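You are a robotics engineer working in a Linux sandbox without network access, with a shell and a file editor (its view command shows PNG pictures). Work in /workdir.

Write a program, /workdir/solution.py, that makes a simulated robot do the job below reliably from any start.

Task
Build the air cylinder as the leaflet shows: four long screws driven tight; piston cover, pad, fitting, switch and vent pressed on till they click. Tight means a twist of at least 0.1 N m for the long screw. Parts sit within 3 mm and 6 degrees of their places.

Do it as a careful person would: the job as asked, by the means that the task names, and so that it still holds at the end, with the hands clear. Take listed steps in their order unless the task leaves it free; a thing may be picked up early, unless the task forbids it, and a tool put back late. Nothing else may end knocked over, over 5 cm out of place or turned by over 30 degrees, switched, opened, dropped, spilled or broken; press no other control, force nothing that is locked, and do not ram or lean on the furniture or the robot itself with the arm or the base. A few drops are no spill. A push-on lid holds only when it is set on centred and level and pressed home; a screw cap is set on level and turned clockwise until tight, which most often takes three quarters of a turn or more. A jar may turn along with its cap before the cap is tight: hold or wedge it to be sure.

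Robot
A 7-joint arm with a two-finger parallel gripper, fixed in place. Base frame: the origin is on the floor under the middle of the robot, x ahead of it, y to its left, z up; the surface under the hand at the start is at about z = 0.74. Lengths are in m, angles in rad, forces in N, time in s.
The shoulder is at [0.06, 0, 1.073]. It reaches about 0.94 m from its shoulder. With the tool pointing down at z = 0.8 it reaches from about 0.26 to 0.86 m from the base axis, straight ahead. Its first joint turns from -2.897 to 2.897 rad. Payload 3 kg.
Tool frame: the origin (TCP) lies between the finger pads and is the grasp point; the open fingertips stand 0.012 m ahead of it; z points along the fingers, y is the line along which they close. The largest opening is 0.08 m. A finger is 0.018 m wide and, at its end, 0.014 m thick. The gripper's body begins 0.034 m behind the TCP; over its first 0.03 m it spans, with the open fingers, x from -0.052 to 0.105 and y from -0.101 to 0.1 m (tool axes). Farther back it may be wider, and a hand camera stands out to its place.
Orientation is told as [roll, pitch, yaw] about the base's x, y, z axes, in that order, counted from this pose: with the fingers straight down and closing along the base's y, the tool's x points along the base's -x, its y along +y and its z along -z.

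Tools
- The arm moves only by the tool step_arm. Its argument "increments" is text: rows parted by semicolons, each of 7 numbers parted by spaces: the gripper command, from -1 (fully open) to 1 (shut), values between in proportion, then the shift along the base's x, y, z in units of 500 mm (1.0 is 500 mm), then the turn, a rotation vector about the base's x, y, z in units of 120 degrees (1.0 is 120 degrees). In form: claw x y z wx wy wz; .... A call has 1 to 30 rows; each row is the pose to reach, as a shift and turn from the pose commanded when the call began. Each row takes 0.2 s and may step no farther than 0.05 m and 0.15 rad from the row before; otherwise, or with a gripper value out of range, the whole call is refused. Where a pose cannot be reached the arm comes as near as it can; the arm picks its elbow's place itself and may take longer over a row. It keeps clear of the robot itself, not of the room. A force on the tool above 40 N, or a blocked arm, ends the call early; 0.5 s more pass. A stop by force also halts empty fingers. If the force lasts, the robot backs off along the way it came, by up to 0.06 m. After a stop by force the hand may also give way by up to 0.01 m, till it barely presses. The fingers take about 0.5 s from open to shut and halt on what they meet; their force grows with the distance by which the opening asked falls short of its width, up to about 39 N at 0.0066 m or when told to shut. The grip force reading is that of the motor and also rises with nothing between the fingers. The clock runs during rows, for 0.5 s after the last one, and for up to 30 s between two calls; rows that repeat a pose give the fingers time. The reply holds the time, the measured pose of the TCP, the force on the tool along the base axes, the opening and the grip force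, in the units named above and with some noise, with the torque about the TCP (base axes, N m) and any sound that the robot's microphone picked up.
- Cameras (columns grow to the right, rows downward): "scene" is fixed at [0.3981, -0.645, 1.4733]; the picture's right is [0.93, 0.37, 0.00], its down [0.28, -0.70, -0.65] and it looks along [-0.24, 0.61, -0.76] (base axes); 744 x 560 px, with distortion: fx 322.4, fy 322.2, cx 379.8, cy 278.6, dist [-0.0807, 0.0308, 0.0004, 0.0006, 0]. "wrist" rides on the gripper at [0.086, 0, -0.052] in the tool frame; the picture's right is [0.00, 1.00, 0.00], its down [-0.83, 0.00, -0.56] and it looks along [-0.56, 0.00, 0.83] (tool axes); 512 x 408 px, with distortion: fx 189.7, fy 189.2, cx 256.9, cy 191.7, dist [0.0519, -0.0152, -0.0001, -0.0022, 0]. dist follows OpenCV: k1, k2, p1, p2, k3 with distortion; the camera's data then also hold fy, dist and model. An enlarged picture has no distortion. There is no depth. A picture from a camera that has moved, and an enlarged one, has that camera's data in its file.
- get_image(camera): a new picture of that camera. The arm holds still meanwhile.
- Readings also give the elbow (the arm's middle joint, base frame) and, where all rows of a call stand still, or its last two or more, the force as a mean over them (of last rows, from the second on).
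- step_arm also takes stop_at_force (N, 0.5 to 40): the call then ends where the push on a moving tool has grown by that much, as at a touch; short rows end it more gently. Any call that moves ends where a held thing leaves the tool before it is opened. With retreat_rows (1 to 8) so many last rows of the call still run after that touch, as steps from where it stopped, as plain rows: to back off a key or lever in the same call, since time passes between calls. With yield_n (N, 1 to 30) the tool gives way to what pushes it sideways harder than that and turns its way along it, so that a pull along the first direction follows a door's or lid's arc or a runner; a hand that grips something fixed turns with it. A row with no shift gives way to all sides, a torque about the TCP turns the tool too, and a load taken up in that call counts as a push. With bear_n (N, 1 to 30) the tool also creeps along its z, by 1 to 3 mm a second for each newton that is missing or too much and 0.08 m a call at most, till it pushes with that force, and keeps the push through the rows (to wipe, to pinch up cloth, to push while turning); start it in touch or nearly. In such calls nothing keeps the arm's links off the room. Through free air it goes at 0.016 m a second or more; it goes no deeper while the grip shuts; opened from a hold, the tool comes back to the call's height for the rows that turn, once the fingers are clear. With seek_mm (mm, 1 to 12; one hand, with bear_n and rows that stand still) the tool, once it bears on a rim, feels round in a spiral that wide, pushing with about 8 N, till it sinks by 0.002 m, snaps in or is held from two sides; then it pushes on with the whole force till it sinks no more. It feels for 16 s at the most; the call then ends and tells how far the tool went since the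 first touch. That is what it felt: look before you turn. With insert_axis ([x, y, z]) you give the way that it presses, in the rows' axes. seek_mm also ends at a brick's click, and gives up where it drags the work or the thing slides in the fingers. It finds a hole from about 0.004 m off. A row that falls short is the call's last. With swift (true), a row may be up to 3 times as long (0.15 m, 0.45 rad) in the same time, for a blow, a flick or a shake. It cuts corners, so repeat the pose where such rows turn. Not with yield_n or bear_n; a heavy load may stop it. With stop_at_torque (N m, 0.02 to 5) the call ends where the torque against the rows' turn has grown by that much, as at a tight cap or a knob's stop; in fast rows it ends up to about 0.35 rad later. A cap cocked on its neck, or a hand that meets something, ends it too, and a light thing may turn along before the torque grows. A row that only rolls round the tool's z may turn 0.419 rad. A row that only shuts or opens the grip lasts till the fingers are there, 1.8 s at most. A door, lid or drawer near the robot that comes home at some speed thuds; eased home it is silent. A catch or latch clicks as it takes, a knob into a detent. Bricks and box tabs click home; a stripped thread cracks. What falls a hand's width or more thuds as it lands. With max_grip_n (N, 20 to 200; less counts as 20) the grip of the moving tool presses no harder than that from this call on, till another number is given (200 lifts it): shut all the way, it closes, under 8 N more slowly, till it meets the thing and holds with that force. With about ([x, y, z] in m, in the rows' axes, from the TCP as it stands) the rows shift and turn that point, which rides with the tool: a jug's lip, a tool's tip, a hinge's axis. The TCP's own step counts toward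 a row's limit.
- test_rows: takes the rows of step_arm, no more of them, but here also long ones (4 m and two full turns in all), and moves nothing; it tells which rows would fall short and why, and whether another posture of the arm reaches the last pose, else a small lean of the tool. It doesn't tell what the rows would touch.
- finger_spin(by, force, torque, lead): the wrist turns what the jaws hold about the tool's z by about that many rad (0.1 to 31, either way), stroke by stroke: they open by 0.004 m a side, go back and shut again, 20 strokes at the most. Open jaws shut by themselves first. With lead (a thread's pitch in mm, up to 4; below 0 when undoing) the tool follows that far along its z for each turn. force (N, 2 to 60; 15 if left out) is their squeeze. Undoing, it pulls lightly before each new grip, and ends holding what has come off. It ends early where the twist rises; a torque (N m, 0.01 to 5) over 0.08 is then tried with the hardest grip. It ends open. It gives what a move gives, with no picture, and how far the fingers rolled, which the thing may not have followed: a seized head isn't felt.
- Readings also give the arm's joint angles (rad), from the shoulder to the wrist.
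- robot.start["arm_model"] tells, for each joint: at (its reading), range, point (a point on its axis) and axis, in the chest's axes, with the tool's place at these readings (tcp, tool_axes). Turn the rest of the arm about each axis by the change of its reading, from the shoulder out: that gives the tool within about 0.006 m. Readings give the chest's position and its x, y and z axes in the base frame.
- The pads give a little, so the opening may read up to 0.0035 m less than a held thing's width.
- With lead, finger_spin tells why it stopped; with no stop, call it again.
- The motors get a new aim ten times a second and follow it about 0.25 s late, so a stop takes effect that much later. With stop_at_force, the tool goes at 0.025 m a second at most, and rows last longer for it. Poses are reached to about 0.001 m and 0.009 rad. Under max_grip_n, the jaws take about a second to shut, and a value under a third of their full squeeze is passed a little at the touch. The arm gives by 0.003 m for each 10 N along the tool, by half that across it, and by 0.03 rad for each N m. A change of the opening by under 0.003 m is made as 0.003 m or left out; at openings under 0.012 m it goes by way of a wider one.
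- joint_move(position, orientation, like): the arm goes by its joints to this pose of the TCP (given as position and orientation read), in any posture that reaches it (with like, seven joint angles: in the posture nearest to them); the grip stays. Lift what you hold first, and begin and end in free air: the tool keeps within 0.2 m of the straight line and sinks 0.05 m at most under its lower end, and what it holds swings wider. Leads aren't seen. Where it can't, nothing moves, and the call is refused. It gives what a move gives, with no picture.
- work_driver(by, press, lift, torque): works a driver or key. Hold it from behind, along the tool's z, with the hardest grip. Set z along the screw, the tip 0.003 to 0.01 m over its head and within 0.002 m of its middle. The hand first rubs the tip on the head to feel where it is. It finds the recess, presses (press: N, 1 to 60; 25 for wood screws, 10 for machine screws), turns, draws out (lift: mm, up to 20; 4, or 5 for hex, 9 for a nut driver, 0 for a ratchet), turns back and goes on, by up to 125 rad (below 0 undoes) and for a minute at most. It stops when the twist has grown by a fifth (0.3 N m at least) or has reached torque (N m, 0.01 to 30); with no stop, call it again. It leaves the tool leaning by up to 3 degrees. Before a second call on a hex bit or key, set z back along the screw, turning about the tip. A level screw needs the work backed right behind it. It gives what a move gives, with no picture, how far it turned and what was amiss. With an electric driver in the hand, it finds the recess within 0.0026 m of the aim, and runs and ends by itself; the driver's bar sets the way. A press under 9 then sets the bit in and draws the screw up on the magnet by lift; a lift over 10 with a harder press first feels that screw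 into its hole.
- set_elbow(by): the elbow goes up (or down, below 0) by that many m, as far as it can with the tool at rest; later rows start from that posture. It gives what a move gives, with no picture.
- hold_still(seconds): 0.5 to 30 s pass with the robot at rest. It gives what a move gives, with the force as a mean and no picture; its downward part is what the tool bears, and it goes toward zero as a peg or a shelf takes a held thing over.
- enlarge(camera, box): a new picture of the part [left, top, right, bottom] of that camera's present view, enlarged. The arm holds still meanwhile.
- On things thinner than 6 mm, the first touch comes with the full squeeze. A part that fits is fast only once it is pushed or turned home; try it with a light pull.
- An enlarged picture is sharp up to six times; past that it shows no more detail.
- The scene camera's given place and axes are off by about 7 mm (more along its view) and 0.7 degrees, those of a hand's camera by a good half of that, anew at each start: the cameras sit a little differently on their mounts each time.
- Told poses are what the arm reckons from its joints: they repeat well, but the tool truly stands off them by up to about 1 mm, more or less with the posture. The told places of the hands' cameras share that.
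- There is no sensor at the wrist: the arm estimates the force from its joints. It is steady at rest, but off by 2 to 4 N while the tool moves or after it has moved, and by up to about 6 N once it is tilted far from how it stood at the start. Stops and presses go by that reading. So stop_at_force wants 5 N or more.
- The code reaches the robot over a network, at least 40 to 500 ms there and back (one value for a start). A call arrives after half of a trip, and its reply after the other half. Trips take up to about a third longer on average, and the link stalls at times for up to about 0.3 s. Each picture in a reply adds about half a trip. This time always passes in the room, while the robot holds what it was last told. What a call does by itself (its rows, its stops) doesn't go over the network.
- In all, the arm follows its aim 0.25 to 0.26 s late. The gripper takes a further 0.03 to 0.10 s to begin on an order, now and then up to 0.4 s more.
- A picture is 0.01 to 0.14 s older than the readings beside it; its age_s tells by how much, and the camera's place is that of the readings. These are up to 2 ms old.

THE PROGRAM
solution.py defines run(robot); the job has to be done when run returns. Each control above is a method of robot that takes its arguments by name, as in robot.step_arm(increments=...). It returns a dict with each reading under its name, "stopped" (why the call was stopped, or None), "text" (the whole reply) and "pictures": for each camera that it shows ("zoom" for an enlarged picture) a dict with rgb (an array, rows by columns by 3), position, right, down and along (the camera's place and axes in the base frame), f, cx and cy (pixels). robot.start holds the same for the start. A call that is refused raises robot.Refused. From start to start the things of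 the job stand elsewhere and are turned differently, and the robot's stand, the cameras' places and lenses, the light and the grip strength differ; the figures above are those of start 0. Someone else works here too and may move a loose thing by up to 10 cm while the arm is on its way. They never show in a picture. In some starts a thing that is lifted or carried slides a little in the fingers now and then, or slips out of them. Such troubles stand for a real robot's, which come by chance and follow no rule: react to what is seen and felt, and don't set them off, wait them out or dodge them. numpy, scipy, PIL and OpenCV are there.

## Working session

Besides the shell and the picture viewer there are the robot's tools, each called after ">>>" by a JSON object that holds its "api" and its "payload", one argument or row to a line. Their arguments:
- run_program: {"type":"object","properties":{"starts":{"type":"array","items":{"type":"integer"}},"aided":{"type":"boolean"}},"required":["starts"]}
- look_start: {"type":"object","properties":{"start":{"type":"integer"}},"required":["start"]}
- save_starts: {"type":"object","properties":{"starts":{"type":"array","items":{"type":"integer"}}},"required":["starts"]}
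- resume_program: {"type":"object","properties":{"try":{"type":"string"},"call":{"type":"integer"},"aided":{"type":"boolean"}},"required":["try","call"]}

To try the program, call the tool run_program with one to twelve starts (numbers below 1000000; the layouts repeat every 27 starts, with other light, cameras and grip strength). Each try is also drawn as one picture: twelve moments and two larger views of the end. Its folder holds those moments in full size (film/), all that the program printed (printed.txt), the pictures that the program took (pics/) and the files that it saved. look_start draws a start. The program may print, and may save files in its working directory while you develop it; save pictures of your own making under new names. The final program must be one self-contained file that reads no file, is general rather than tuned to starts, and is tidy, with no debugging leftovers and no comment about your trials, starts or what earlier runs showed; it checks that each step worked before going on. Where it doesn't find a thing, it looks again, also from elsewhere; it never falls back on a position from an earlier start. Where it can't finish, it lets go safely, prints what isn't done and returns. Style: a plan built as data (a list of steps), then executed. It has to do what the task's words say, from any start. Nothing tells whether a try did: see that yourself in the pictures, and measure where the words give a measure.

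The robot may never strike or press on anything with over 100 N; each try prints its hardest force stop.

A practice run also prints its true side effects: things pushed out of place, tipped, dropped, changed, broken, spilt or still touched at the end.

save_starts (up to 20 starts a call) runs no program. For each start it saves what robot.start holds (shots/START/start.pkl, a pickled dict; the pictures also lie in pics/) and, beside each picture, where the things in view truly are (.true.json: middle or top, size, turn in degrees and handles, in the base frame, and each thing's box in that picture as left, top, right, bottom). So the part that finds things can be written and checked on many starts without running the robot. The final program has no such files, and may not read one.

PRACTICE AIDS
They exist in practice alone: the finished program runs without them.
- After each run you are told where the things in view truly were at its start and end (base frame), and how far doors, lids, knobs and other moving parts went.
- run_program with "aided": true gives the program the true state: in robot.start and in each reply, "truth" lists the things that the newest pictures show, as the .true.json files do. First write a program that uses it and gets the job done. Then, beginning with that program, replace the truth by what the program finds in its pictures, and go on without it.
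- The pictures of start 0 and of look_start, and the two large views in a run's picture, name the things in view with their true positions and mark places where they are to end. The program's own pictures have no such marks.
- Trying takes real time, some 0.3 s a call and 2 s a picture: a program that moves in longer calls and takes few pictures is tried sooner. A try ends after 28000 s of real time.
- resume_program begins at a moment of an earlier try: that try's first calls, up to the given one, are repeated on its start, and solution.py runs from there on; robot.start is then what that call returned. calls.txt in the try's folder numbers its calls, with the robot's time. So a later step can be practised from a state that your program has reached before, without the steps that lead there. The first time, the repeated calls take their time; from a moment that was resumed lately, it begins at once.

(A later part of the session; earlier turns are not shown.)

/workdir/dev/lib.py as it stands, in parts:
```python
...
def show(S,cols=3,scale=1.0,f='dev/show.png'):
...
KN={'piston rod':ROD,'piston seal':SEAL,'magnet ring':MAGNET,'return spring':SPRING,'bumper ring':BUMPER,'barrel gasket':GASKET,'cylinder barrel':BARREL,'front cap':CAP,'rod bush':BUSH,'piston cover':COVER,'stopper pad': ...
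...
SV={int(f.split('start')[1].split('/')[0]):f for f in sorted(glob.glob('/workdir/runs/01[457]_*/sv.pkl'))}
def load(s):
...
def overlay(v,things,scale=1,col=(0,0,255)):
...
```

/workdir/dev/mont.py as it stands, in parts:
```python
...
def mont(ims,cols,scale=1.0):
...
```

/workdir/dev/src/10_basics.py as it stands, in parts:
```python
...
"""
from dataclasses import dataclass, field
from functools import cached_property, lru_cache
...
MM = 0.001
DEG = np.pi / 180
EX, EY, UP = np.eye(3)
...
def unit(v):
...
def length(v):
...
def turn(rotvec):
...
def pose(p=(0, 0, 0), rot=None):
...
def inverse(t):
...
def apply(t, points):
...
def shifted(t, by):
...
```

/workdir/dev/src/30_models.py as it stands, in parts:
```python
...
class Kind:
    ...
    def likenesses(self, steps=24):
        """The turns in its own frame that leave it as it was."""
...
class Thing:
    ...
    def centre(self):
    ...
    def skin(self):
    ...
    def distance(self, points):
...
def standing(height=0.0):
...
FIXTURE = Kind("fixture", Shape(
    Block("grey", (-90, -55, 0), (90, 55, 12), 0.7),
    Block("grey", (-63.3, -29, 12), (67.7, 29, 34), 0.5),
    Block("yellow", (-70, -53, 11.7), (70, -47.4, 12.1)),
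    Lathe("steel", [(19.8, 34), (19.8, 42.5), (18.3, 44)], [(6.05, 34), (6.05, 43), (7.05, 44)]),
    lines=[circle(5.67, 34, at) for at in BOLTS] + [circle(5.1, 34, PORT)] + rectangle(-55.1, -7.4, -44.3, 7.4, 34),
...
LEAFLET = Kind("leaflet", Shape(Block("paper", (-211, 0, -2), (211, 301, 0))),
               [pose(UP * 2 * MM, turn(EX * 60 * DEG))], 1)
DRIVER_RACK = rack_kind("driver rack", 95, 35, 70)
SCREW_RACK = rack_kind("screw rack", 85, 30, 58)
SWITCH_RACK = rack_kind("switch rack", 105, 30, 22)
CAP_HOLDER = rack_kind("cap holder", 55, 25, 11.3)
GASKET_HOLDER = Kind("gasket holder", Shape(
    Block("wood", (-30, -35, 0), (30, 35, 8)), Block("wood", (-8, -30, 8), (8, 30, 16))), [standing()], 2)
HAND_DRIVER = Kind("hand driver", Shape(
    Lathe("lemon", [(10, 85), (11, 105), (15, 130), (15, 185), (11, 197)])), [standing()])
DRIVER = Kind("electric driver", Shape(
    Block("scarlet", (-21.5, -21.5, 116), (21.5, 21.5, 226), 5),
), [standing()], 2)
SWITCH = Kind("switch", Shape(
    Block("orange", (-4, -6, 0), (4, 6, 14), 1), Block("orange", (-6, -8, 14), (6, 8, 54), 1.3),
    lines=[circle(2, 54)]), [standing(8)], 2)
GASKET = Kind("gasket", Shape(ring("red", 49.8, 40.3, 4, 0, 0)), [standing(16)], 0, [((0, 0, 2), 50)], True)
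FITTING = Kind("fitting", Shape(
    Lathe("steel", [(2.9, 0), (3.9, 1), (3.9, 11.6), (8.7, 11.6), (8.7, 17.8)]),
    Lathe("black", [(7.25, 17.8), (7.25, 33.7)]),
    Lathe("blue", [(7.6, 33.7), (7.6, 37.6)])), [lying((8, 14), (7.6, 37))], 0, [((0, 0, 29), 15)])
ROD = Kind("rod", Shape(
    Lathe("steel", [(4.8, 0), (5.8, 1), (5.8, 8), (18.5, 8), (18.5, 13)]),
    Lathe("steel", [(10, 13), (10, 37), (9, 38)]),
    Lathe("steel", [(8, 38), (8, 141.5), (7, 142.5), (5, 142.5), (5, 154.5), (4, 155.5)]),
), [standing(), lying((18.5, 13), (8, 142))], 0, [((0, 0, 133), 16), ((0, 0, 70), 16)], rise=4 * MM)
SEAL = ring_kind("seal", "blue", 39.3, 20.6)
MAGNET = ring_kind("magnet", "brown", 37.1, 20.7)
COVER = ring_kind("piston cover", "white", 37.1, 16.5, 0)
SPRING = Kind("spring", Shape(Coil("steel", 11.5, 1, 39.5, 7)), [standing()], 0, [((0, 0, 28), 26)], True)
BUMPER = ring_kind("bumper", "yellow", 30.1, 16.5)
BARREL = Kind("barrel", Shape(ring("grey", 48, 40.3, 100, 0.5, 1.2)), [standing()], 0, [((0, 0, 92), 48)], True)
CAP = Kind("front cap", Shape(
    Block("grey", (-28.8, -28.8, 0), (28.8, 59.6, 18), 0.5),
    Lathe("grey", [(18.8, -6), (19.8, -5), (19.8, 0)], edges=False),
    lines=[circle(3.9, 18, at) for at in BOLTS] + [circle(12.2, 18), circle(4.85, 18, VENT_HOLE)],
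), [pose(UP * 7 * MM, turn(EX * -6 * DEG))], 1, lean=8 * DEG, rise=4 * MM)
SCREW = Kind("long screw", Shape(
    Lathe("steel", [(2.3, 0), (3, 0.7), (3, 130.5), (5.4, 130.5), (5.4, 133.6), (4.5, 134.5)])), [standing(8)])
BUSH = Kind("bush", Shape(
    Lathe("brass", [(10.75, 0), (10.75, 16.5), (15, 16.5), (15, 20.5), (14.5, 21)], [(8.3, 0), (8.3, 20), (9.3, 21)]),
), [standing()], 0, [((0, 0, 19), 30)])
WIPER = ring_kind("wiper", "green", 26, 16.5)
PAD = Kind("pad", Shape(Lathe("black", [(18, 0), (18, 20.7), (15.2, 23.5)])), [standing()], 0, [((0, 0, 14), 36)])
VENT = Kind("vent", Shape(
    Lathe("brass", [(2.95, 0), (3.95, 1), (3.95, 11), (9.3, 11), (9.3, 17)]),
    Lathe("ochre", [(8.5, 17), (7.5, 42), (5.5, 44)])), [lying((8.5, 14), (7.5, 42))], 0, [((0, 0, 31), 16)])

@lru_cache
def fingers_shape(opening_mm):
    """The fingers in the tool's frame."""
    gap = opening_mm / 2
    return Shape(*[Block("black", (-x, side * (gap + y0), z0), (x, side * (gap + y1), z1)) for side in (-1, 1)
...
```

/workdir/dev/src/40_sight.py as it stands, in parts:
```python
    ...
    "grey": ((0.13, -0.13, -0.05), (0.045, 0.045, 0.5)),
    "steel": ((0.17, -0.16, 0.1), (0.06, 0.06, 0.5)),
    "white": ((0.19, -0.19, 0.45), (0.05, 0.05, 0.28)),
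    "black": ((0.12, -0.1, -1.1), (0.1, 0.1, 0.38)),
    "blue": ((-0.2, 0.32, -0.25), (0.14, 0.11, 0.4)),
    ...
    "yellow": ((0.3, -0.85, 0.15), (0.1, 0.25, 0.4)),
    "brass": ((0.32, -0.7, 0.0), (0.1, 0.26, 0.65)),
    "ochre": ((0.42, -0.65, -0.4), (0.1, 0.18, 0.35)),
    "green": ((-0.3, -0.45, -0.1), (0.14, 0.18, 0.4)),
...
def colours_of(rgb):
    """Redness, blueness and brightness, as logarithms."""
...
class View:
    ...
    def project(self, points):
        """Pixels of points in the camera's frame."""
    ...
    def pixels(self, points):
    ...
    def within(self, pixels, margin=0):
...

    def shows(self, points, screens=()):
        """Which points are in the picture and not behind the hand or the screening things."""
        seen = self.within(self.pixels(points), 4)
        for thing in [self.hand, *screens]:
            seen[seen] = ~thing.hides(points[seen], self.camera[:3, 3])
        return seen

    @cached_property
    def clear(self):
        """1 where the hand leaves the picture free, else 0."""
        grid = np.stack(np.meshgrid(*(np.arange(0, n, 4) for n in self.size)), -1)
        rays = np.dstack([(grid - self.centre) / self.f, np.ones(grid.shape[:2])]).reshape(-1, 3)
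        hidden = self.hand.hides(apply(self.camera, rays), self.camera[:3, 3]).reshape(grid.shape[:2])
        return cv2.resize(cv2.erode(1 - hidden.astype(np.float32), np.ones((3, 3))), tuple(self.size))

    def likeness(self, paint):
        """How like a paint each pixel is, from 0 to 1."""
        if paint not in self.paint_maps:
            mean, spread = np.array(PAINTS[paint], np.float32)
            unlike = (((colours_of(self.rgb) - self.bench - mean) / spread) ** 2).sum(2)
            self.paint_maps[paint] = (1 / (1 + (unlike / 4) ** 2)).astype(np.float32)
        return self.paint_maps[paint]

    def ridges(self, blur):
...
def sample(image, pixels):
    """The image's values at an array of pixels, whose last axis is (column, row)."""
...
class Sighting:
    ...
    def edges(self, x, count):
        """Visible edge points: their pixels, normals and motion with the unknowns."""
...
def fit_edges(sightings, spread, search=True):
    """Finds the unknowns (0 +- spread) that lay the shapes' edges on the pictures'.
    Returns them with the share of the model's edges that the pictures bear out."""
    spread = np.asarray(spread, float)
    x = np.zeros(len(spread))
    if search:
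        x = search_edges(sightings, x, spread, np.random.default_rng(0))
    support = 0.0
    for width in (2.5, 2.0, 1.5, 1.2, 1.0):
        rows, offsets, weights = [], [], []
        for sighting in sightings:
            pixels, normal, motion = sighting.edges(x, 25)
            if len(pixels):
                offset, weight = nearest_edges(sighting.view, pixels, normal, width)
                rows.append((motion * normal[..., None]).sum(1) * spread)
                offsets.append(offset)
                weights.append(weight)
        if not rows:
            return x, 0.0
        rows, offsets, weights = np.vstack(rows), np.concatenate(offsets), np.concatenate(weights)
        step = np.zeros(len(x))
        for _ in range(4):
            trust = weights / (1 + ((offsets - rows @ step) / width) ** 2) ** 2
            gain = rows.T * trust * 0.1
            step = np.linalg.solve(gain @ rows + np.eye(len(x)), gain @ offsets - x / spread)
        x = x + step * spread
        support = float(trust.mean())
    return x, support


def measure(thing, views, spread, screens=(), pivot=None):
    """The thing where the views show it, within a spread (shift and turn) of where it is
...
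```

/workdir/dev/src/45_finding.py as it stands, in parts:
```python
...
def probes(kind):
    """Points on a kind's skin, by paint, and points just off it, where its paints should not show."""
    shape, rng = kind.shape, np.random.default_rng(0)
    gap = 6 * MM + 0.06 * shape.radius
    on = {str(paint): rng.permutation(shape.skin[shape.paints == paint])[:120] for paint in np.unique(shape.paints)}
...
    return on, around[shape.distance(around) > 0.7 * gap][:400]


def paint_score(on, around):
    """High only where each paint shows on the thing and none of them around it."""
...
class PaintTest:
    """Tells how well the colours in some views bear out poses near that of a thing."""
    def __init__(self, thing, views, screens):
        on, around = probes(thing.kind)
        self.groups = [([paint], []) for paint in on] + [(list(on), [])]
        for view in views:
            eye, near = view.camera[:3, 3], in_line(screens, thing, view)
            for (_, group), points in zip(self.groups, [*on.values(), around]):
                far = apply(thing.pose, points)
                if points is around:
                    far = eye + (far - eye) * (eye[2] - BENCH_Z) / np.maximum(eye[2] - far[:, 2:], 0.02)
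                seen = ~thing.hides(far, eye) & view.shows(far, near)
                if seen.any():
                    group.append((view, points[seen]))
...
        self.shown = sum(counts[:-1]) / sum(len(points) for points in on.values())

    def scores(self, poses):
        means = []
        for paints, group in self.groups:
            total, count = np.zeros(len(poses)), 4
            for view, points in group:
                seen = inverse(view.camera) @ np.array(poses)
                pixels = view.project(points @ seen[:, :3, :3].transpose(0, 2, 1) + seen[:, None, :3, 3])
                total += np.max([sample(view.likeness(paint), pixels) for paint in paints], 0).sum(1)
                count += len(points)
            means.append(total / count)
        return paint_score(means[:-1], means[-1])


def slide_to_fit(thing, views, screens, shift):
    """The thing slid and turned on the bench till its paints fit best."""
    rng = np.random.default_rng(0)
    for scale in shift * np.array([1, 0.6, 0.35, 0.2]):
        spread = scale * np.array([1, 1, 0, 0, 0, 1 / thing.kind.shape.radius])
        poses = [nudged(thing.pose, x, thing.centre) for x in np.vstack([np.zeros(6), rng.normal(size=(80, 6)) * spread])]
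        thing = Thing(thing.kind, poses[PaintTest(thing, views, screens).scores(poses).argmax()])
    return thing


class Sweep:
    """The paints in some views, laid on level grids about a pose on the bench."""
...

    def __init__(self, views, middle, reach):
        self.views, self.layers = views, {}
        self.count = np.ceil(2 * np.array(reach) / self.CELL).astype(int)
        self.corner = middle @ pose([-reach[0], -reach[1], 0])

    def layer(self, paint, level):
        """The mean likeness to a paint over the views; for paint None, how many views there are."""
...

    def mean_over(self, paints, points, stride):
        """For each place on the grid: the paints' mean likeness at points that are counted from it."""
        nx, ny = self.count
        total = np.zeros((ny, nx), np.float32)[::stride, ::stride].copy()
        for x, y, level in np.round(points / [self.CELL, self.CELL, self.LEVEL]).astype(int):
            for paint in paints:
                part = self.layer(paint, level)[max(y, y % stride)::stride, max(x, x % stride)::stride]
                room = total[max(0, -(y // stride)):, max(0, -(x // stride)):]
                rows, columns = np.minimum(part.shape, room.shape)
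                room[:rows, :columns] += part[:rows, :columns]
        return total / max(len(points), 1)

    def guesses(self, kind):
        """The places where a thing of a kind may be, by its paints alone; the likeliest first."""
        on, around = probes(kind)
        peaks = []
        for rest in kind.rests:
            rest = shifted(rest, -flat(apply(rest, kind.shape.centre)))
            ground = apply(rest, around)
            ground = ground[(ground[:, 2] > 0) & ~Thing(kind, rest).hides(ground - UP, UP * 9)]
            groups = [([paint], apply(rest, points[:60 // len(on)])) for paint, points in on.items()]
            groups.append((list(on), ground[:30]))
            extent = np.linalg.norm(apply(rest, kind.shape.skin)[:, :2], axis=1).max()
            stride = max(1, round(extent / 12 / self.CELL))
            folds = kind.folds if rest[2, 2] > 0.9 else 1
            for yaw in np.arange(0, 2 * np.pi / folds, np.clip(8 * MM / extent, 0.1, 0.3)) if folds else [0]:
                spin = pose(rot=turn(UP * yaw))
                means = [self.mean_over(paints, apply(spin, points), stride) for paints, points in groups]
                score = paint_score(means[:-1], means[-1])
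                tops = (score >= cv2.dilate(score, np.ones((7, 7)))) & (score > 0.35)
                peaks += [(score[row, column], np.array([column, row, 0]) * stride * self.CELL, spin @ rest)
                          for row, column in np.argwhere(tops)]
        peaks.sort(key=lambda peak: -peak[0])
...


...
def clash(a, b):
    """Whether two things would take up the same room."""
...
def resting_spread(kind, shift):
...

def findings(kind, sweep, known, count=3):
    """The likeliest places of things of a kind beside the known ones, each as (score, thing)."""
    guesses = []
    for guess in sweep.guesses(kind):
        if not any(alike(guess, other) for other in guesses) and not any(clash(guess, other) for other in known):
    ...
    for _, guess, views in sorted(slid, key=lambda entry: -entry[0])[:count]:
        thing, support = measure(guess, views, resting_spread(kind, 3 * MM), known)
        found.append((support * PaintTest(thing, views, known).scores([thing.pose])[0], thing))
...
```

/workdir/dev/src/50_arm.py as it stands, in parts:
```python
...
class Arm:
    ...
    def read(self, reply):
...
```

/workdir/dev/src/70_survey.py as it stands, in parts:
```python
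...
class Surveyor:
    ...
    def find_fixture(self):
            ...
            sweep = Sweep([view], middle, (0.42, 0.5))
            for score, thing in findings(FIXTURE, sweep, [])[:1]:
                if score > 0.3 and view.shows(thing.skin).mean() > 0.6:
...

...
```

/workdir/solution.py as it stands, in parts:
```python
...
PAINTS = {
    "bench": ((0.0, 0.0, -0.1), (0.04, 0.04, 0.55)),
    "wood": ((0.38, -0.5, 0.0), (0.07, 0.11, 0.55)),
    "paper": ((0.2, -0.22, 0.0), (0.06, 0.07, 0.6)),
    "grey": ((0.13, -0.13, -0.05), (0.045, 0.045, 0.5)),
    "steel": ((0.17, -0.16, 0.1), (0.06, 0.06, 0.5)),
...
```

```bash
cd /workdir; python3 - <<'E'
p='dev/src/45_finding.py'; s=open(p).read()
s=s.replace('''    def mean_over(self''','''    @cached_property
    def bench(self):
        """1 on the grid within the bench's outline, else 0."""
        blue = cv2.morphologyEx((self.layer("bench", 0) > 0.4).astype(np.uint8), cv2.MORPH_OPEN, np.ones((5, 5)))
        outlines = cv2.findContours(blue, cv2.RETR_EXTERNAL, cv2.CHAIN_APPROX_SIMPLE)[0]
        large = [outline for outline in outlines if cv2.contourArea(outline) > 0.002 / self.CELL ** 2]
        return cv2.fillConvexPoly(0 * blue, cv2.convexHull(np.vstack(large)), 1) if large else 0 * blue

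    def mean_over(self''')
s=s.replace('''                score = paint_score(means[:-1], means[-1])
''','''                score = paint_score(means[:-1], means[-1]) * within[::stride, ::stride]
''')
s=s.replace('''        peaks = []
        for rest''','''        peaks, within = [], cv2.dilate(self.bench, np.ones((7, 7)))
        for rest''')
s=s.replace("resting_spread(kind, 3 * MM), known)","resting_spread(kind, 2 * MM + 0.04 * kind.shape.radius), known)")
s+='''
def identify(kinds, sweep, known):
    """The things of the listed kinds that a sweep shows beside the known ones. Where two
    kinds fit the same spot, the better fit takes it."""
    wanted, found = list(kinds), []
    for _ in range(2):
        options = [finding for kind in dict.fromkeys(wanted)
                   for finding in findings(kind, sweep, known + found, 2 + wanted.count(kind))]
        for score, thing in sorted(options, key=lambda option: -option[0]):
            if score > LEAST_SCORE and thing.kind in wanted and not any(clash(thing, other) for other in known + found):
                wanted.remove(thing.kind)
                found.append(thing)
                thing.score = score
    return found


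def contents(rack, views):
    """The things that a rack holds, the way round that fits the views."""
    ways = [[Thing(kind, rack.pose @ spin @ shifted(kind.rests[0], EX * x * MM)) for kind, x in RACKED[rack.kind]]
            for spin in rack.kind.likenesses()]
    return max(ways, key=lambda things: sum(PaintTest(thing, views, [rack]).scores([thing.pose])[0] for thing in things))

'''
s=s.replace('''@lru_cache
def probes''','''LEAST_SCORE = 0.1


@lru_cache
def probes''')
open(p,'w').write(s)
p='dev/src/30_models.py'; s=open(p).read()
s=s.replace('''

@lru_cache
def fingers_shape''','''
LOOSE = [FITTING, ROD, SEAL, MAGNET, SEAL, COVER, SPRING, BUMPER, BARREL, CAP, BUSH, WIPER, PAD, VENT]
RACKED = {DRIVER_RACK: [(DRIVER, -43), (HAND_DRIVER, 40)], SCREW_RACK: [(SCREW, x) for x in (-60, -20, 20, 60)],
          SWITCH_RACK: [(SWITCH, 75)], GASKET_HOLDER: [(GASKET, 0)], CAP_HOLDER: []}


@lru_cache
def fingers_shape''',1)
open(p,'w').write(s)
E
cat > dev/d2.py <<'E'
from lib import *
from multiprocessing import Pool
def work(s):
    d=load(s); F=d['fix']; sw=Sweep(d['wide'],F.pose@pose([0,0.05,0]),(0.72,0.36)); known=[F]; t0=time.time()
    furn=identify([LEAFLET,*RACKED],sw,known); known+=furn
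    out='%d furn '%s+' '.join('%s %.2f'%(t.kind.name[:3],t.score) for t in furn)
    for r in furn:
        if r.kind in RACKED: known+=contents(r,d['wide'])
    parts=identify(LOOSE,sw,known); known+=parts
    bad=[]; sc=[]
    tr={ (t['name'],tuple(np.round(t['centre'],2))):t for t in d['truth']}.values()
    for t in tr:
        k=KN[t['name']]; c=[(length((p.centre-t['centre'])),p) for p in known if p.kind is k]
        if not c: bad.append(k.name+' MISSING'); continue
        e,p=min(c,key=lambda a:a[0])
        if e>4*MM: bad.append('%s off %dmm(%.2f)'%(k.name,e/MM,getattr(p,'score',0)))
        elif getattr(p,'score',1)<.25: sc.append('%s %.2f'%(k.name,p.score))
    pickle.dump([(t.kind.name,t.pose) for t in known],open(f'dev/found/{s}.pkl','wb'))
    return out+' %.0fs\n    BAD %s | low %s'%(time.time()-t0,bad,sc)
if __name__=='__main__':
    cv2.setNumThreads(1)
    with Pool(2) as p:
        for o in p.imap(work,list(map(int,sys.argv[1:])) or sorted(SV)): print(o,flush=True)
E
mkdir -p dev/found; OMP_NUM_THREADS=1 OPENBLAS_NUM_THREADS=1 python3 dev/d2.py
```

```text
0 furn lea 0.66 swi 0.64 cap 0.62 dri 0.62 scr 0.62 gas 0.55 19s
    BAD ['vent MISSING'] | low []
1 furn swi 0.78 cap 0.76 scr 0.72 dri 0.64 lea 0.60 gas 0.55 18s
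    BAD [] | low []
2 furn swi 0.77 cap 0.74 scr 0.66 dri 0.65 gas 0.59 lea 0.57 17s
    BAD ['spring off 4mm(0.36)', 'piston cover off 532mm(0.57)', 'vent off 267mm(0.20)'] | low []
3 furn lea 0.75 cap 0.74 scr 0.67 swi 0.67 dri 0.62 gas 0.58 19s
    BAD ['rod off 447mm(0.21)', 'piston cover off 675mm(0.63)', 'vent off 245mm(0.18)'] | low []
4 furn lea 0.65 scr 0.63 cap 0.56 swi 0.56 gas 0.54 dri 0.54 18s
    BAD ['barrel off 253mm(0.11)'] | low []
5 furn swi 0.71 scr 0.68 gas 0.57 lea 0.56 dri 0.55 cap 0.51 16s
    BAD ['bush off 148mm(0.20)'] | low []
6 furn dri 0.69 scr 0.69 cap 0.69 swi 0.67 gas 0.58 lea 0.48 17s
    BAD [] | low []
7 furn swi 0.63 scr 0.60 lea 0.57 cap 0.55 dri 0.52 gas 0.48 18s
    BAD ['vent MISSING'] | low []
8 furn swi 0.68 scr 0.65 cap 0.61 dri 0.56 gas 0.52 lea 0.32 16s
    BAD [] | low []
9 furn swi 0.68 cap 0.66 lea 0.65 scr 0.60 dri 0.53 gas 0.52 16s
    BAD ['spring off 539mm(0.60)', 'bush off 225mm(0.17)'] | low []
10 furn cap 0.68 scr 0.68 swi 0.65 lea 0.64 dri 0.63 gas 0.49 18s
    BAD ['piston cover off 78mm(0.56)'] | low []
11 furn swi 0.75 lea 0.69 cap 0.69 dri 0.60 scr 0.59 gas 0.58 18s
    BAD ['rod off 628mm(0.31)'] | low []
12 furn cap 0.74 scr 0.74 swi 0.74 lea 0.69 dri 0.67 gas 0.57 20s
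    BAD ['rod off 376mm(0.37)', 'barrel off 274mm(0.14)', 'bush off 225mm(0.22)', 'piston cover off 382mm(0.55)', 'vent MISSING'] | low []
13 furn scr 0.69 cap 0.68 swi 0.65 lea 0.62 gas 0.56 dri 0.53 18s
    BAD ['piston cover off 345mm(0.44)'] | low []
14 furn swi 0.77 scr 0.70 cap 0.68 lea 0.65 dri 0.59 gas 0.57 19s
    BAD ['piston cover off 518mm(0.55)', 'vent MISSING'] | low []
17 furn swi 0.78 cap 0.72 lea 0.66 scr 0.64 dri 0.63 gas 0.58 18s
    BAD ['rod off 356mm(0.17)', 'barrel MISSING', 'piston cover off 362mm(0.46)'] | low []
20 furn lea 0.73 swi 0.69 cap 0.68 scr 0.66 dri 0.64 gas 0.58 16s
    BAD ['rod off 330mm(0.33)', 'bush off 157mm(0.18)'] | low []
22 furn scr 0.60 lea 0.60 cap 0.58 dri 0.55 gas 0.55 swi 0.51 19s
    BAD [] | low []
24 furn swi 0.75 cap 0.71 scr 0.68 lea 0.66 gas 0.60 dri 0.53 17s
    BAD [] | low []
26 furn cap 0.76 swi 0.75 scr 0.71 dri 0.71 gas 0.56 lea 0.36 17s
    BAD ['barrel off 371mm(0.14)'] | low []
```

```bash
cd /workdir; cat >> dev/lib.py <<'E'
ALLK={k.name:k for k in globals().copy().values() if isinstance(k,Kind)}
def found(s): return [Thing(ALLK[n],p) for n,p in pickle.load(open(f'/workdir/dev/found/{s}.pkl','rb'))]
def true_things(d,screens):
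    out=[]
    for t in d['truth']:
        k=KN[t['name']]
        if k is SCREW or k is SWITCH: continue
        rest=k.rests[-1] if t['tilt']>45 else k.rests[0]
        c=[]
        for y in (np.arange(4)*90 if t['tilt']>45 or k is CAP else [0]):
            T=pose(rot=turn(UP*(t['yaw']+y)*DEG))@rest; T=shifted(T,t['centre']-apply(T,k.shape.centre)); th=Thing(k,T)
            th,s=measure(th,d['wide'],resting_spread(k,1.5*MM),screens); p=PaintTest(th,d['wide'],screens).scores([th.pose])[0]; th.sp=(s,p); c.append((s*p,th))
        th=max(c,key=lambda a:a[0])[1]
        if not any(o.kind is k and length(o.centre-th.centre)<.01 for o in out): out.append(th)
    return out
E
cat > dev/d3.py <<'E'
from lib import *
import collections
D=collections.defaultdict(list); S=collections.defaultdict(list); TT={}
for s in sorted(SV):
    d=load(s); fo=found(s); furn=[t for t in fo if t.kind not in LOOSE]; tt=true_things(d,furn); TT[s]=[(t.kind.name,t.pose) for t in tt]
    for t in tt:
        S[t.kind.name].append(t.sp)
        for paints,g in PaintTest(t,d['wide'],furn).groups[:-1]:
            for v,p in g:
                if not hasattr(v,'c'): v.c=(colours_of(v.rgb)-v.bench).astype(np.float32)
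                D[t.kind.name,paints[0]].append(sample(v.c,v.pixels(apply(t.pose,p))[None])[0])
    for p in fo:
        if p.kind in LOOSE:
            n=min(tt+furn,key=lambda t:t.distance(p.centre[None])[0])
            if n.kind is not p.kind: print(s,p.kind.name,'on',n.kind.name,'%d'%(n.distance(p.centre[None])[0]/MM),end='; ')
print()
pickle.dump(TT,open('dev/found/true.pkl','wb'))
for k,l in D.items():
    a=np.vstack(l); print(k,np.round(np.percentile(a,[15,50,85],axis=0).T.astype(float),2).tolist(),PAINTS[k[1]])
for k,l in S.items(): print(k,'support',np.round(np.percentile(np.array(l)[:,0],[0,50]),2),'paint',np.round(np.percentile(np.array(l)[:,1],[0,50]),2))
E
OMP_NUM_THREADS=1 python3 dev/d3.py
```

```text
2 piston cover on leaflet 15; 2 vent on gasket holder 0; 3 piston cover on leaflet 13; 3 rod on fixture 46; 3 vent on gasket holder 0; 4 barrel on front cap 28; 5 bush on cap holder -1; 9 spring on leaflet 134; 9 bush on cap holder -1; 10 piston cover on leaflet 15; 11 rod on leaflet 2; 12 piston cover on leaflet 14; 12 rod on leaflet 0; 12 bush on cap holder -1; 12 barrel on front cap 26; 13 piston cover on leaflet 14; 14 piston cover on leaflet 15; 17 piston cover on leaflet 14; 17 rod on fixture 48; 20 rod on leaflet 0; 20 bush on cap holder -1; 26 barrel on gasket holder 79; 
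('rod', 'steel') [[-0.02, 0.12, 0.18], [-0.17, -0.1, 0.01], [-0.39, -0.12, 0.22]] ((0.17, -0.16, 0.1), (0.06, 0.06, 0.5))
('seal', 'blue') [[-0.26, -0.17, -0.1], [0.2, 0.29, 0.36], [-0.62, -0.3, -0.09]] ((-0.2, 0.32, -0.25), (0.14, 0.11, 0.4))
('magnet', 'brown') [[0.16, 0.24, 0.36], [-0.27, -0.15, -0.09], [-0.76, -0.49, -0.3]] ((0.28, -0.18, -0.45), (0.08, 0.07, 0.3))
('spring', 'steel') [[0.1, 0.15, 0.18], [-0.16, -0.14, -0.09], [-0.32, 0.0, 0.28]] ((0.17, -0.16, 0.1), (0.06, 0.06, 0.5))
('bumper', 'yellow') [[0.25, 0.3, 0.34], [-1.05, -0.8, -0.55], [-0.19, 0.14, 0.37]] ((0.3, -0.85, 0.15), (0.1, 0.25, 0.4))
('gasket', 'red') [[0.63, 0.74, 0.89], [-0.45, -0.4, -0.35], [-0.61, -0.41, -0.21]] ((0.85, -0.38, -0.5), (0.25, 0.14, 0.5))
('barrel', 'grey') [[0.05, 0.1, 0.16], [-0.15, -0.09, -0.04], [-0.69, -0.24, 0.08]] ((0.13, -0.13, -0.05), (0.045, 0.045, 0.5))
('front cap', 'grey') [[0.05, 0.13, 0.15], [-0.15, -0.14, -0.06], [-0.54, -0.03, 0.35]] ((0.13, -0.13, -0.05), (0.045, 0.045, 0.5))
('bush', 'brass') [[0.22, 0.3, 0.39], [-0.84, -0.6, -0.36], [-0.76, -0.12, 0.41]] ((0.32, -0.7, 0.0), (0.1, 0.26, 0.65))
('wiper', 'green') [[-0.37, -0.26, -0.18], [-0.54, -0.42, -0.28], [-0.44, -0.11, 0.08]] ((-0.3, -0.45, -0.1), (0.14, 0.18, 0.4))
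('piston cover', 'white') [[0.13, 0.17, 0.2], [-0.22, -0.18, -0.13], [-0.08, 0.25, 0.56]] ((0.19, -0.19, 0.45), (0.05, 0.05, 0.28))
('pad', 'black') [[0.05, 0.09, 0.19], [-0.16, -0.07, -0.03], [-1.36, -0.76, -0.51]] ((0.12, -0.1, -1.1), (0.1, 0.1, 0.38))
('fitting', 'black') [[-0.01, 0.06, 0.17], [-0.15, -0.04, 0.26], [-1.19, -0.76, -0.34]] ((0.12, -0.1, -1.1), (0.1, 0.1, 0.38))
('fitting', 'blue') [[-0.11, -0.04, -0.0], [0.18, 0.3, 0.44], [-0.74, -0.42, -0.18]] ((-0.2, 0.32, -0.25), (0.14, 0.11, 0.4))
('fitting', 'steel') [[0.01, 0.1, 0.18], [-0.16, -0.08, -0.01], [-0.4, -0.11, 0.3]] ((0.17, -0.16, 0.1), (0.06, 0.06, 0.5))
('vent', 'brass') [[0.14, 0.27, 0.38], [-0.81, -0.47, -0.2], [-0.69, -0.31, 0.08]] ((0.32, -0.7, 0.0), (0.1, 0.26, 0.65))
('vent', 'ochre') [[0.2, 0.33, 0.46], [-0.75, -0.4, -0.18], [-0.65, -0.41, -0.24]] ((0.42, -0.65, -0.4), (0.1, 0.18, 0.35))
rod support [0.28 0.62] paint [0.48 0.72]
seal support [0.27 0.69] paint [0.42 0.83]
magnet support [0.6  0.69] paint [0.7  0.76]
spring support [0.42 0.52] paint [0.69 0.77]
bumper support [0.45 0.64] paint [0.84 0.86]
gasket support [0.61 0.73] paint [0.89 0.92]
barrel support [0.49 0.65] paint [0.65 0.73]
front cap support [0.5  0.56] paint [0.75 0.8 ]
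bush support [0.47 0.6 ] paint [0.77 0.81]
wiper support [0.54 0.65] paint [0.78 0.82]
piston cover support [0.5  0.65] paint [0.7  0.83]
pad support [0.5 0.7] paint [0.7  0.75]
fitting support [0.41 0.58] paint [0.58 0.66]
vent support [0.48 0.62] paint [0.73 0.74]
```

```bash
cd /workdir; python3 - <<'E'
p='dev/src/40_sight.py'; s=open(p).read()
s=s.replace('''    def likeness(self, paint):''','''    def beside(self, things):
        """The same view, in which what the things account for counts as not seen."""
        view = copy(self)
        view.clear = self.clear.copy()
        for thing in things:
            points = apply(inverse(self.camera), thing.skin)
            for paint in np.unique(thing.kind.shape.paints):
                pixels = self.project(points[(thing.kind.shape.paints == paint) & (points[:, 2] > 0.02)])
                if self.within(pixels).any():
                    outline = cv2.fillConvexPoly(0 * self.clear, cv2.convexHull(pixels.round().astype(np.int32)), 1)
                    matching = np.minimum(1, 2 * self.likeness(paint)) * cv2.dilate(outline, np.ones((3, 3)))
                    view.clear *= 1 - cv2.dilate(matching, np.ones((3, 3)))
        return view

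    def likeness(self, paint):''')
s=s.replace("support = float(trust.mean())","support = float(trust.sum() / (len(trust) + 8))")
s=s.replace('"steel": ((0.17, -0.16, 0.1)','"steel": ((0.16, -0.15, 0.05)')
s=s.replace('"white": ((0.19, -0.19, 0.45), (0.05, 0.05, 0.28))','"white": ((0.18, -0.19, 0.4), (0.05, 0.05, 0.3))')
s=s.replace('"black": ((0.12, -0.1, -1.1), (0.1, 0.1, 0.38))','"black": ((0.11, -0.09, -1.05), (0.1, 0.1, 0.38))')
s=s.replace('"ochre": ((0.42, -0.65, -0.4), (0.1, 0.18, 0.35))','"ochre": ((0.39, -0.56, -0.4), (0.1, 0.22, 0.3))')
s=s.replace('"brass": ((0.32, -0.7, 0.0), (0.1, 0.26, 0.65))','"brass": ((0.31, -0.65, -0.05), (0.1, 0.26, 0.6))')
open(p,'w').write(s)
p='dev/src/10_basics.py'; s=open(p).read()
s=s.replace("from dataclasses import","from copy import copy\nfrom dataclasses import")
open(p,'w').write(s)
p='dev/src/45_finding.py'; s=open(p).read()
s=s.replace('''                    group.append((view, points[seen]))
        counts = [sum(len(points) for _, points in group) for _, group in self.groups]
        self.shown = sum(counts[:-1]) / sum(len(points) for points in on.values())
''','''                    group.append((view, points[seen]))
''')
s=s.replace("total, count = np.zeros(len(poses)), 4","total, count = np.zeros(len(poses)), 8")
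s=s.replace('''                total += np.max([sample(view.likeness(paint), pixels) for paint in paints], 0).sum(1)
                count += len(points)
''','''                weight = sample(view.clear, pixels)
                total += (weight * np.max([sample(view.likeness(paint), pixels) for paint in paints], 0)).sum(1)
                count = count + 0.7 * weight.sum(1) + 0.3 * len(points)
''')
s=s.replace('''    def __init__(self, views, middle, reach):
        self.views, self.layers = views, {}
''','''    def __init__(self, views, middle, reach, known=()):
        self.views, self.known, self.layers = [view.beside(known) for view in views], known, {}
''')
s=s.replace('''def findings(kind, sweep, known, count=3):
    """The likeliest places of things of a kind beside the known ones, each as (score, thing)."""
    guesses = []
''','''def findings(kind, sweep, count=3):
    """The likeliest places of things of a kind beside the known ones, each as (score, thing)."""
    guesses, known = [], sweep.known
''')
a=s.index('def identify'); b=s.index('def contents')
s=s[:a]+'''def identify(kinds, views, middle, reach, known):
    """The things of the listed kinds that the views show beside the known ones, within a reach
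    of a pose. Where two kinds fit the same spot, the better fit takes it."""
    wanted, found = list(kinds), []
    for least in (0.3, 0.17):
        sweep = Sweep(views, middle, reach, known + found)
        options = [finding for kind in dict.fromkeys(wanted) for finding in findings(kind, sweep, 2 + wanted.count(kind))]
        for score, thing in sorted(options, key=lambda option: -option[0]):
            if score > least and thing.kind in wanted and not any(clash(thing, other) for other in known + found):
                wanted.remove(thing.kind)
                found.append(thing)
                thing.score = score
    return found


'''+s[b:]
s=s.replace('''LEAST_SCORE = 0.1


''','')
open(p,'w').write(s)
p='dev/src/70_survey.py'; s=open(p).read()
s=s.replace("findings(FIXTURE, sweep, [])","findings(FIXTURE, sweep)")
open(p,'w').write(s)
p='dev/d2.py'; s=open(p).read()
s=s.replace("sw=Sweep(d['wide'],F.pose@pose([0,0.05,0]),(0.72,0.36))","sw=(d['wide'],F.pose@pose([0,0.05,0]),(0.72,0.36))").replace(",sw,known",",*sw,known")
s=s.replace("out='%d furn '%s+' '.join('%s %.2f'%(t.kind.name[:3],t.score) for t in furn)","out='%d furn %d min %.2f'%(s,len(furn),min(t.score for t in furn))").replace("\\n    BAD"," BAD").replace("<.25","<.33")
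open(p,'w').write(s)
E
OMP_NUM_THREADS=1 OPENBLAS_NUM_THREADS=1 python3 dev/d2.py
```

```text
0 furn 6 min 0.54 18s BAD [] | low []
1 furn 6 min 0.54 18s BAD [] | low []
2 furn 6 min 0.55 17s BAD ['spring off 4mm(0.38)'] | low []
3 furn 6 min 0.57 21s BAD ['rod MISSING'] | low []
4 furn 6 min 0.53 17s BAD [] | low []
5 furn 6 min 0.50 17s BAD [] | low []
6 furn 6 min 0.43 16s BAD [] | low []
7 furn 6 min 0.47 19s BAD [] | low ['fitting 0.27']
8 furn 6 min 0.51 17s BAD ['spring off 4mm(0.33)'] | low []
9 furn 6 min 0.51 20s BAD [] | low ['fitting 0.29']
10 furn 6 min 0.48 17s BAD [] | low []
11 furn 6 min 0.57 18s BAD ['rod off 409mm(0.29)'] | low []
12 furn 6 min 0.56 17s BAD [] | low []
13 furn 6 min 0.52 17s BAD [] | low ['fitting 0.32']
14 furn 6 min 0.56 18s BAD [] | low []
17 furn 6 min 0.57 19s BAD [] | low []
20 furn 6 min 0.57 17s BAD [] | low []
22 furn 6 min 0.50 21s BAD [] | low ['rod 0.29', 'fitting 0.29']
24 furn 6 min 0.52 17s BAD [] | low []
26 furn 6 min 0.55 18s BAD [] | low []
```

```bash
cd /workdir; cat > dev/t.py <<'E'
from lib import *
ims=[]
for s,idx in [(3,(3,4,5)),(11,(2,3,4)),(8,(1,3,4))]:
    d=load(s); T=found(s); W=d['wide']
    if apply(inverse(d['fix'].pose),W[0].camera[:3,3])[0]<0: W=W[::-1]
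    ims+=[overlay(W[i],T) for i in idx]
    print([t for t in d['truth'] if t['name']=='piston rod'],[t.centre for t in T if t.kind is ROD])
cv2.imwrite('dev/show.png',mont(ims,3))
E
python3 dev/t.py
```

```text
[{'name': 'piston rod', 'centre': [0.748, 0.532, 0.754], 'size': [0.037, 0.037, 0.156], 'yaw': -82.0, 'tilt': 93, 'foot_top_z': [0.728, 0.781]}] []
[{'name': 'piston rod', 'centre': [0.103, 0.802, 0.818], 'size': [0.037, 0.037, 0.156], 'yaw': -97.0, 'tilt': 0, 'foot_top_z': [0.74, 0.895]}] [array([0.506 , 0.773 , 0.7529])]
[{'name': 'piston rod', 'centre': [0.456, 0.575, 0.818], 'size': [0.037, 0.037, 0.156], 'yaw': -148.0, 'tilt': 0, 'foot_top_z': [0.74, 0.895]}] [array([0.4548, 0.5749, 0.8194])]
```

View /workdir/dev/show.png

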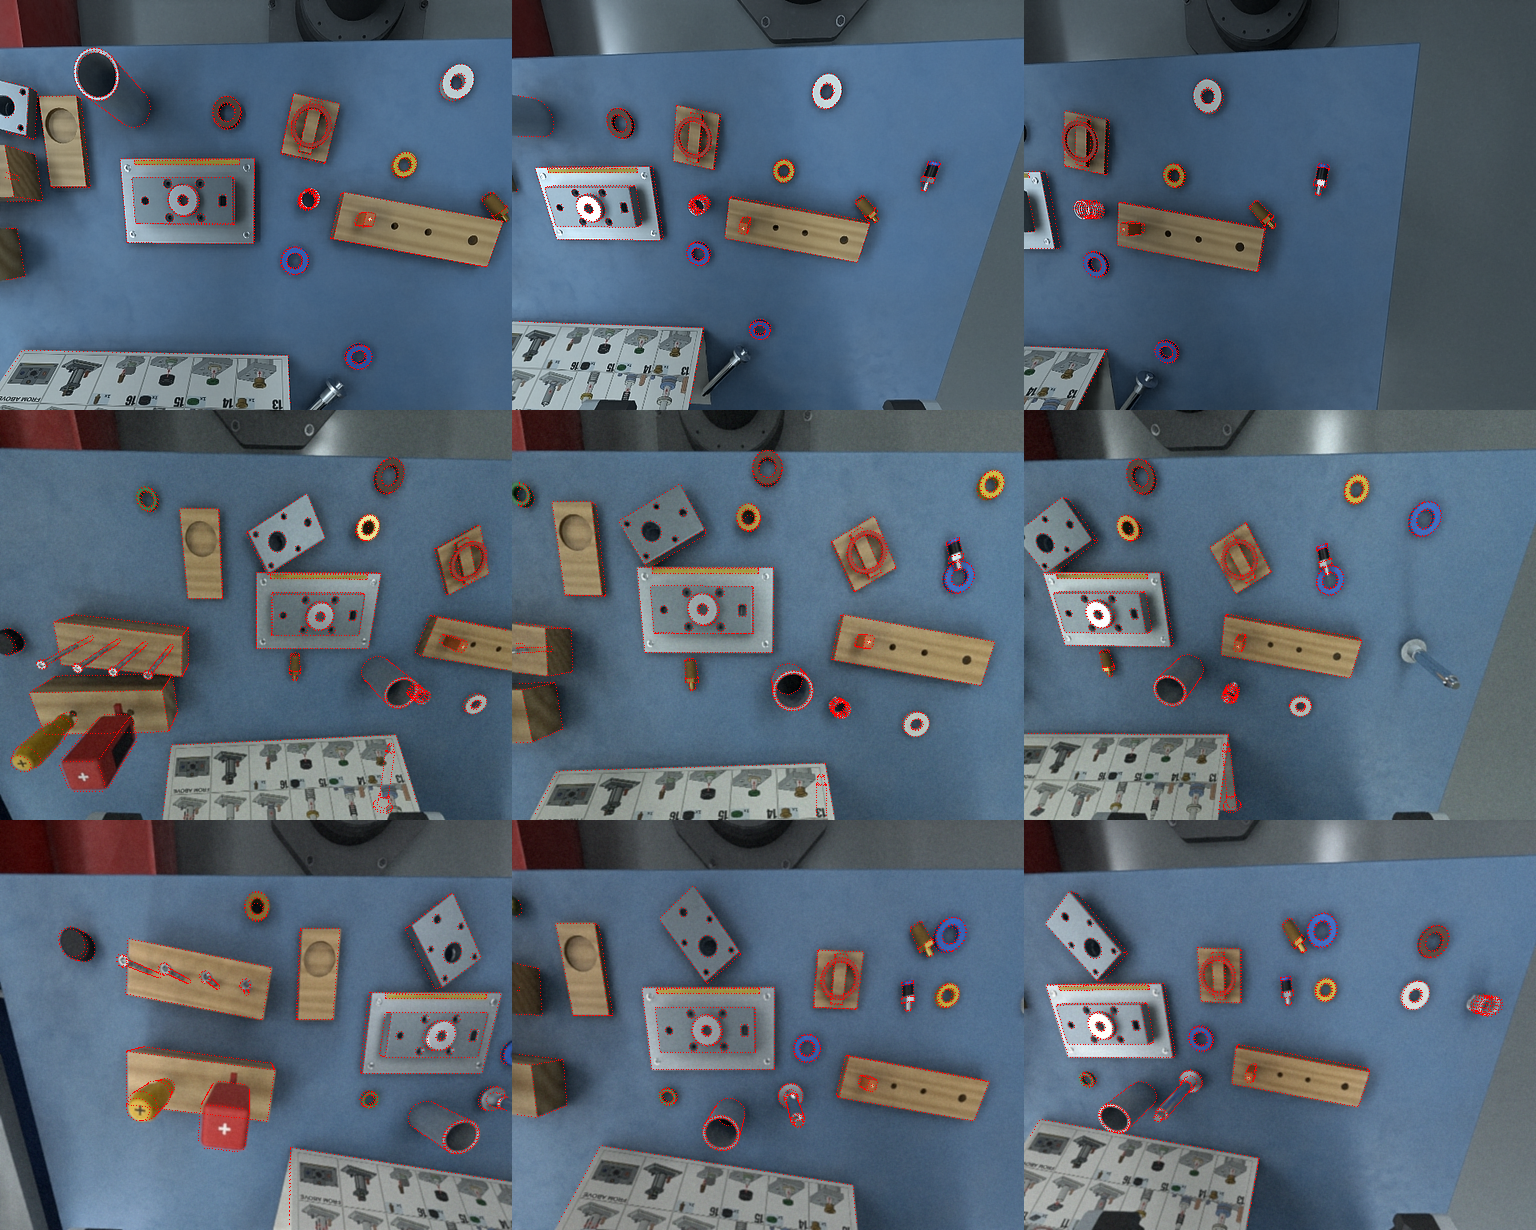

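```bash
cd /workdir; python3 - <<'E'
p='dev/src/30_models.py'; s=open(p).read()
a=s.index('RACKED = {'); b=s.index('@lru_cache\ndef fingers_shape')
s=s[:a]+'''FURNITURE = {       # with what belongs to each piece, in its frame
    LEAFLET: [(LEAFLET, pose([0, 0.301, 0], turn(EX * -120 * DEG)))],
    DRIVER_RACK: [(DRIVER, pose([-0.043, 0, 0])), (HAND_DRIVER, pose([0.04, 0, 0]))],
    SCREW_RACK: [(SCREW, pose([x, 0, 0.008])) for x in (-0.06, -0.02, 0.02, 0.06)],
    SWITCH_RACK: [(SWITCH, pose([0.075, 0, 0.008]))],
    GASKET_HOLDER: [(GASKET, standing(16))],
    CAP_HOLDER: [],
}


'''+s[b:]
open(p,'w').write(s)
p='dev/src/45_finding.py'; s=open(p).read()
s=s.replace('''    """The things that a rack holds, the way round that fits the views."""
    ways = [[Thing(kind, rack.pose @ spin @ shifted(kind.rests[0], EX * x * MM)) for kind, x in RACKED[rack.kind]]
''','''    """The things that belong to a piece of furniture, the way round that fits the views."""
    ways = [[Thing(kind, rack.pose @ spin @ place) for kind, place in FURNITURE[rack.kind]]
''')
s=s.replace("gap = 6 * MM + 0.06 * shape.radius","gap = 6 * MM + 0.03 * shape.radius")
s=s.replace("np.array([1, 0.6, 0.35, 0.2])","np.array([1, 0.7, 0.45, 0.3, 0.15])")
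s=s.replace("2 * MM + 0.04 * kind.shape.radius","2 * MM + 0.025 * kind.shape.radius")
s=s.replace("def identify(kinds, views, middle, reach, known):","def identify(kinds, views, middle, reach, known, least):")
s=s.replace("    for least in (0.3, 0.17):\n","    for _ in range(2):\n")
open(p,'w').write(s)
p='dev/d2.py'; s=open(p).read()
s=s.replace("[LEAFLET,*RACKED]","list(FURNITURE)").replace("if r.kind in RACKED: ","").replace(",*sw,known)",",*sw,known,.32)")
s=s.replace("""        if not c: bad.append(k.name+' MISSING'); continue
""","""        if not c: bad.append(k.name+' MISSING '+str([(round(float(a),2),int(length(b.centre-t['centre'])/MM)) for a,b in findings(k,Sweep(*sw,known))])); continue
""").replace("min(t.score for t in furn))","min(t.score for t in furn))+' leaf %.2f'%[t.score for t in furn if t.kind is LEAFLET][0]")
open(p,'w').write(s)
E
OMP_NUM_THREADS=1 OPENBLAS_NUM_THREADS=1 python3 dev/d2.py
```

```text
0 furn 6 min 0.39 leaf 0.39 20s BAD [] | low []
1 furn 6 min 0.54 leaf 0.59 20s BAD [] | low []
2 furn 6 min 0.58 leaf 0.63 21s BAD [] | low []
3 furn 6 min 0.57 leaf 0.72 24s BAD ['rod MISSING [(0.15, 919), (0.15, 868), (0.15, 872)]'] | low ['fitting 0.32']
4 furn 6 min 0.36 leaf 0.36 23s BAD [] | low []
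5 furn 6 min 0.50 leaf 0.54 21s BAD [] | low []
6 furn 6 min 0.57 leaf 0.66 20s BAD [] | low []
7 furn 6 min 0.47 leaf 0.54 26s BAD ['fitting MISSING [(0.27, 1), (0.07, 370), (0.05, 206)]'] | low []
8 furn 6 min 0.51 leaf 0.64 20s BAD [] | low []
9 furn 6 min 0.51 leaf 0.62 24s BAD ['fitting MISSING [(0.29, 1), (0.28, 1), (0.28, 1)]'] | low []
10 furn 6 min 0.48 leaf 0.61 20s BAD [] | low []
11 furn 6 min 0.56 leaf 0.65 21s BAD [] | low ['spring 0.33']
12 furn 6 min 0.56 leaf 0.65 22s BAD ['barrel MISSING [(0.08, 438), (0.06, 327), (0.06, 482)]'] | low []
13 furn 6 min 0.52 leaf 0.60 21s BAD [] | low ['fitting 0.32']
14 furn 6 min 0.40 leaf 0.40 23s BAD ['rod off 4mm(0.39)'] | low []
17 furn 6 min 0.41 leaf 0.41 25s BAD ['barrel MISSING [(0.08, 477), (0.07, 329), (0.04, 541)]'] | low []
20 furn 6 min 0.56 leaf 0.71 23s BAD [] | low []
22 furn 6 min 0.38 leaf 0.38 35s BAD ['rod MISSING [(0.29, 1), (0.21, 2), (0.15, 66)]', 'fitting MISSING [(0.3, 1), (0.29, 1), (0.22, 0)]'] | low ['spring 0.32']
24 furn 6 min 0.52 leaf 0.64 23s BAD [] | low []
26 furn 6 min 0.55 leaf 0.60 24s BAD [] | low []
```

```bash
cd /workdir; python3 - <<'E'
p='dev/src/45_finding.py'; s=open(p).read()
s=s.replace('''    around = shape.skin[rng.integers(len(shape.skin), size=4000)] + gap * unit(rng.normal(size=(4000, 3)))
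    return on, around[shape.distance(around) > 0.7 * gap][:400]''','''    corners = np.vstack([shape.edges(shape.centre + way, 2 * MM)[0] for way in [*np.eye(3), *-np.eye(3)]])
    around = corners[rng.integers(len(corners), size=4000)] + gap * unit(rng.normal(size=(4000, 3)))
    return on, around[shape.distance(around) > 0.7 * gap][:300]''')
s=s.replace("gap = 6 * MM + 0.03 * shape.radius","gap = 6 * MM + 0.015 * shape.radius")
open(p,'w').write(s)
E
cat > dev/t.py <<'E'
from lib import *
ims=[]
for s in (17,12):
    d=load(s); T=found(s); W=d['wide']; F=d['fix']
    b=[Thing(ALLK[n],p) for n,p in pickle.load(open('dev/found/true.pkl','rb'))[s] if n=='barrel'][0]
    sw=Sweep(W,F.pose@pose([0,0.05,0]),(0.72,0.36),T)
    print(PaintTest(b,sw.views,T).scores([b.pose]),[int(length(g.centre-b.centre)/MM) for i,g in zip(range(20),sw.guesses(BARREL))],[o.kind.name for o in T if clash(o,b)])
    v=sw.views[2]; ims+=[overlay(v,T),(np.dstack([v.clear,v.likeness('grey'),v.likeness('paper')])*255).astype(np.uint8)]
cv2.imwrite('dev/show.png',mont(ims,4,.8))
E
python3 dev/t.py
```

```text
[0.6856] [3, 545, 778, 531, 764, 755, 583, 709, 566, 707, 247, 263, 369, 374, 708, 740, 720, 705, 431, 703] []
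[0.7] [2, 738, 725, 719, 713, 729, 746, 734, 716, 437, 408, 347, 543, 344, 713, 547, 358, 712, 700, 702] []
```

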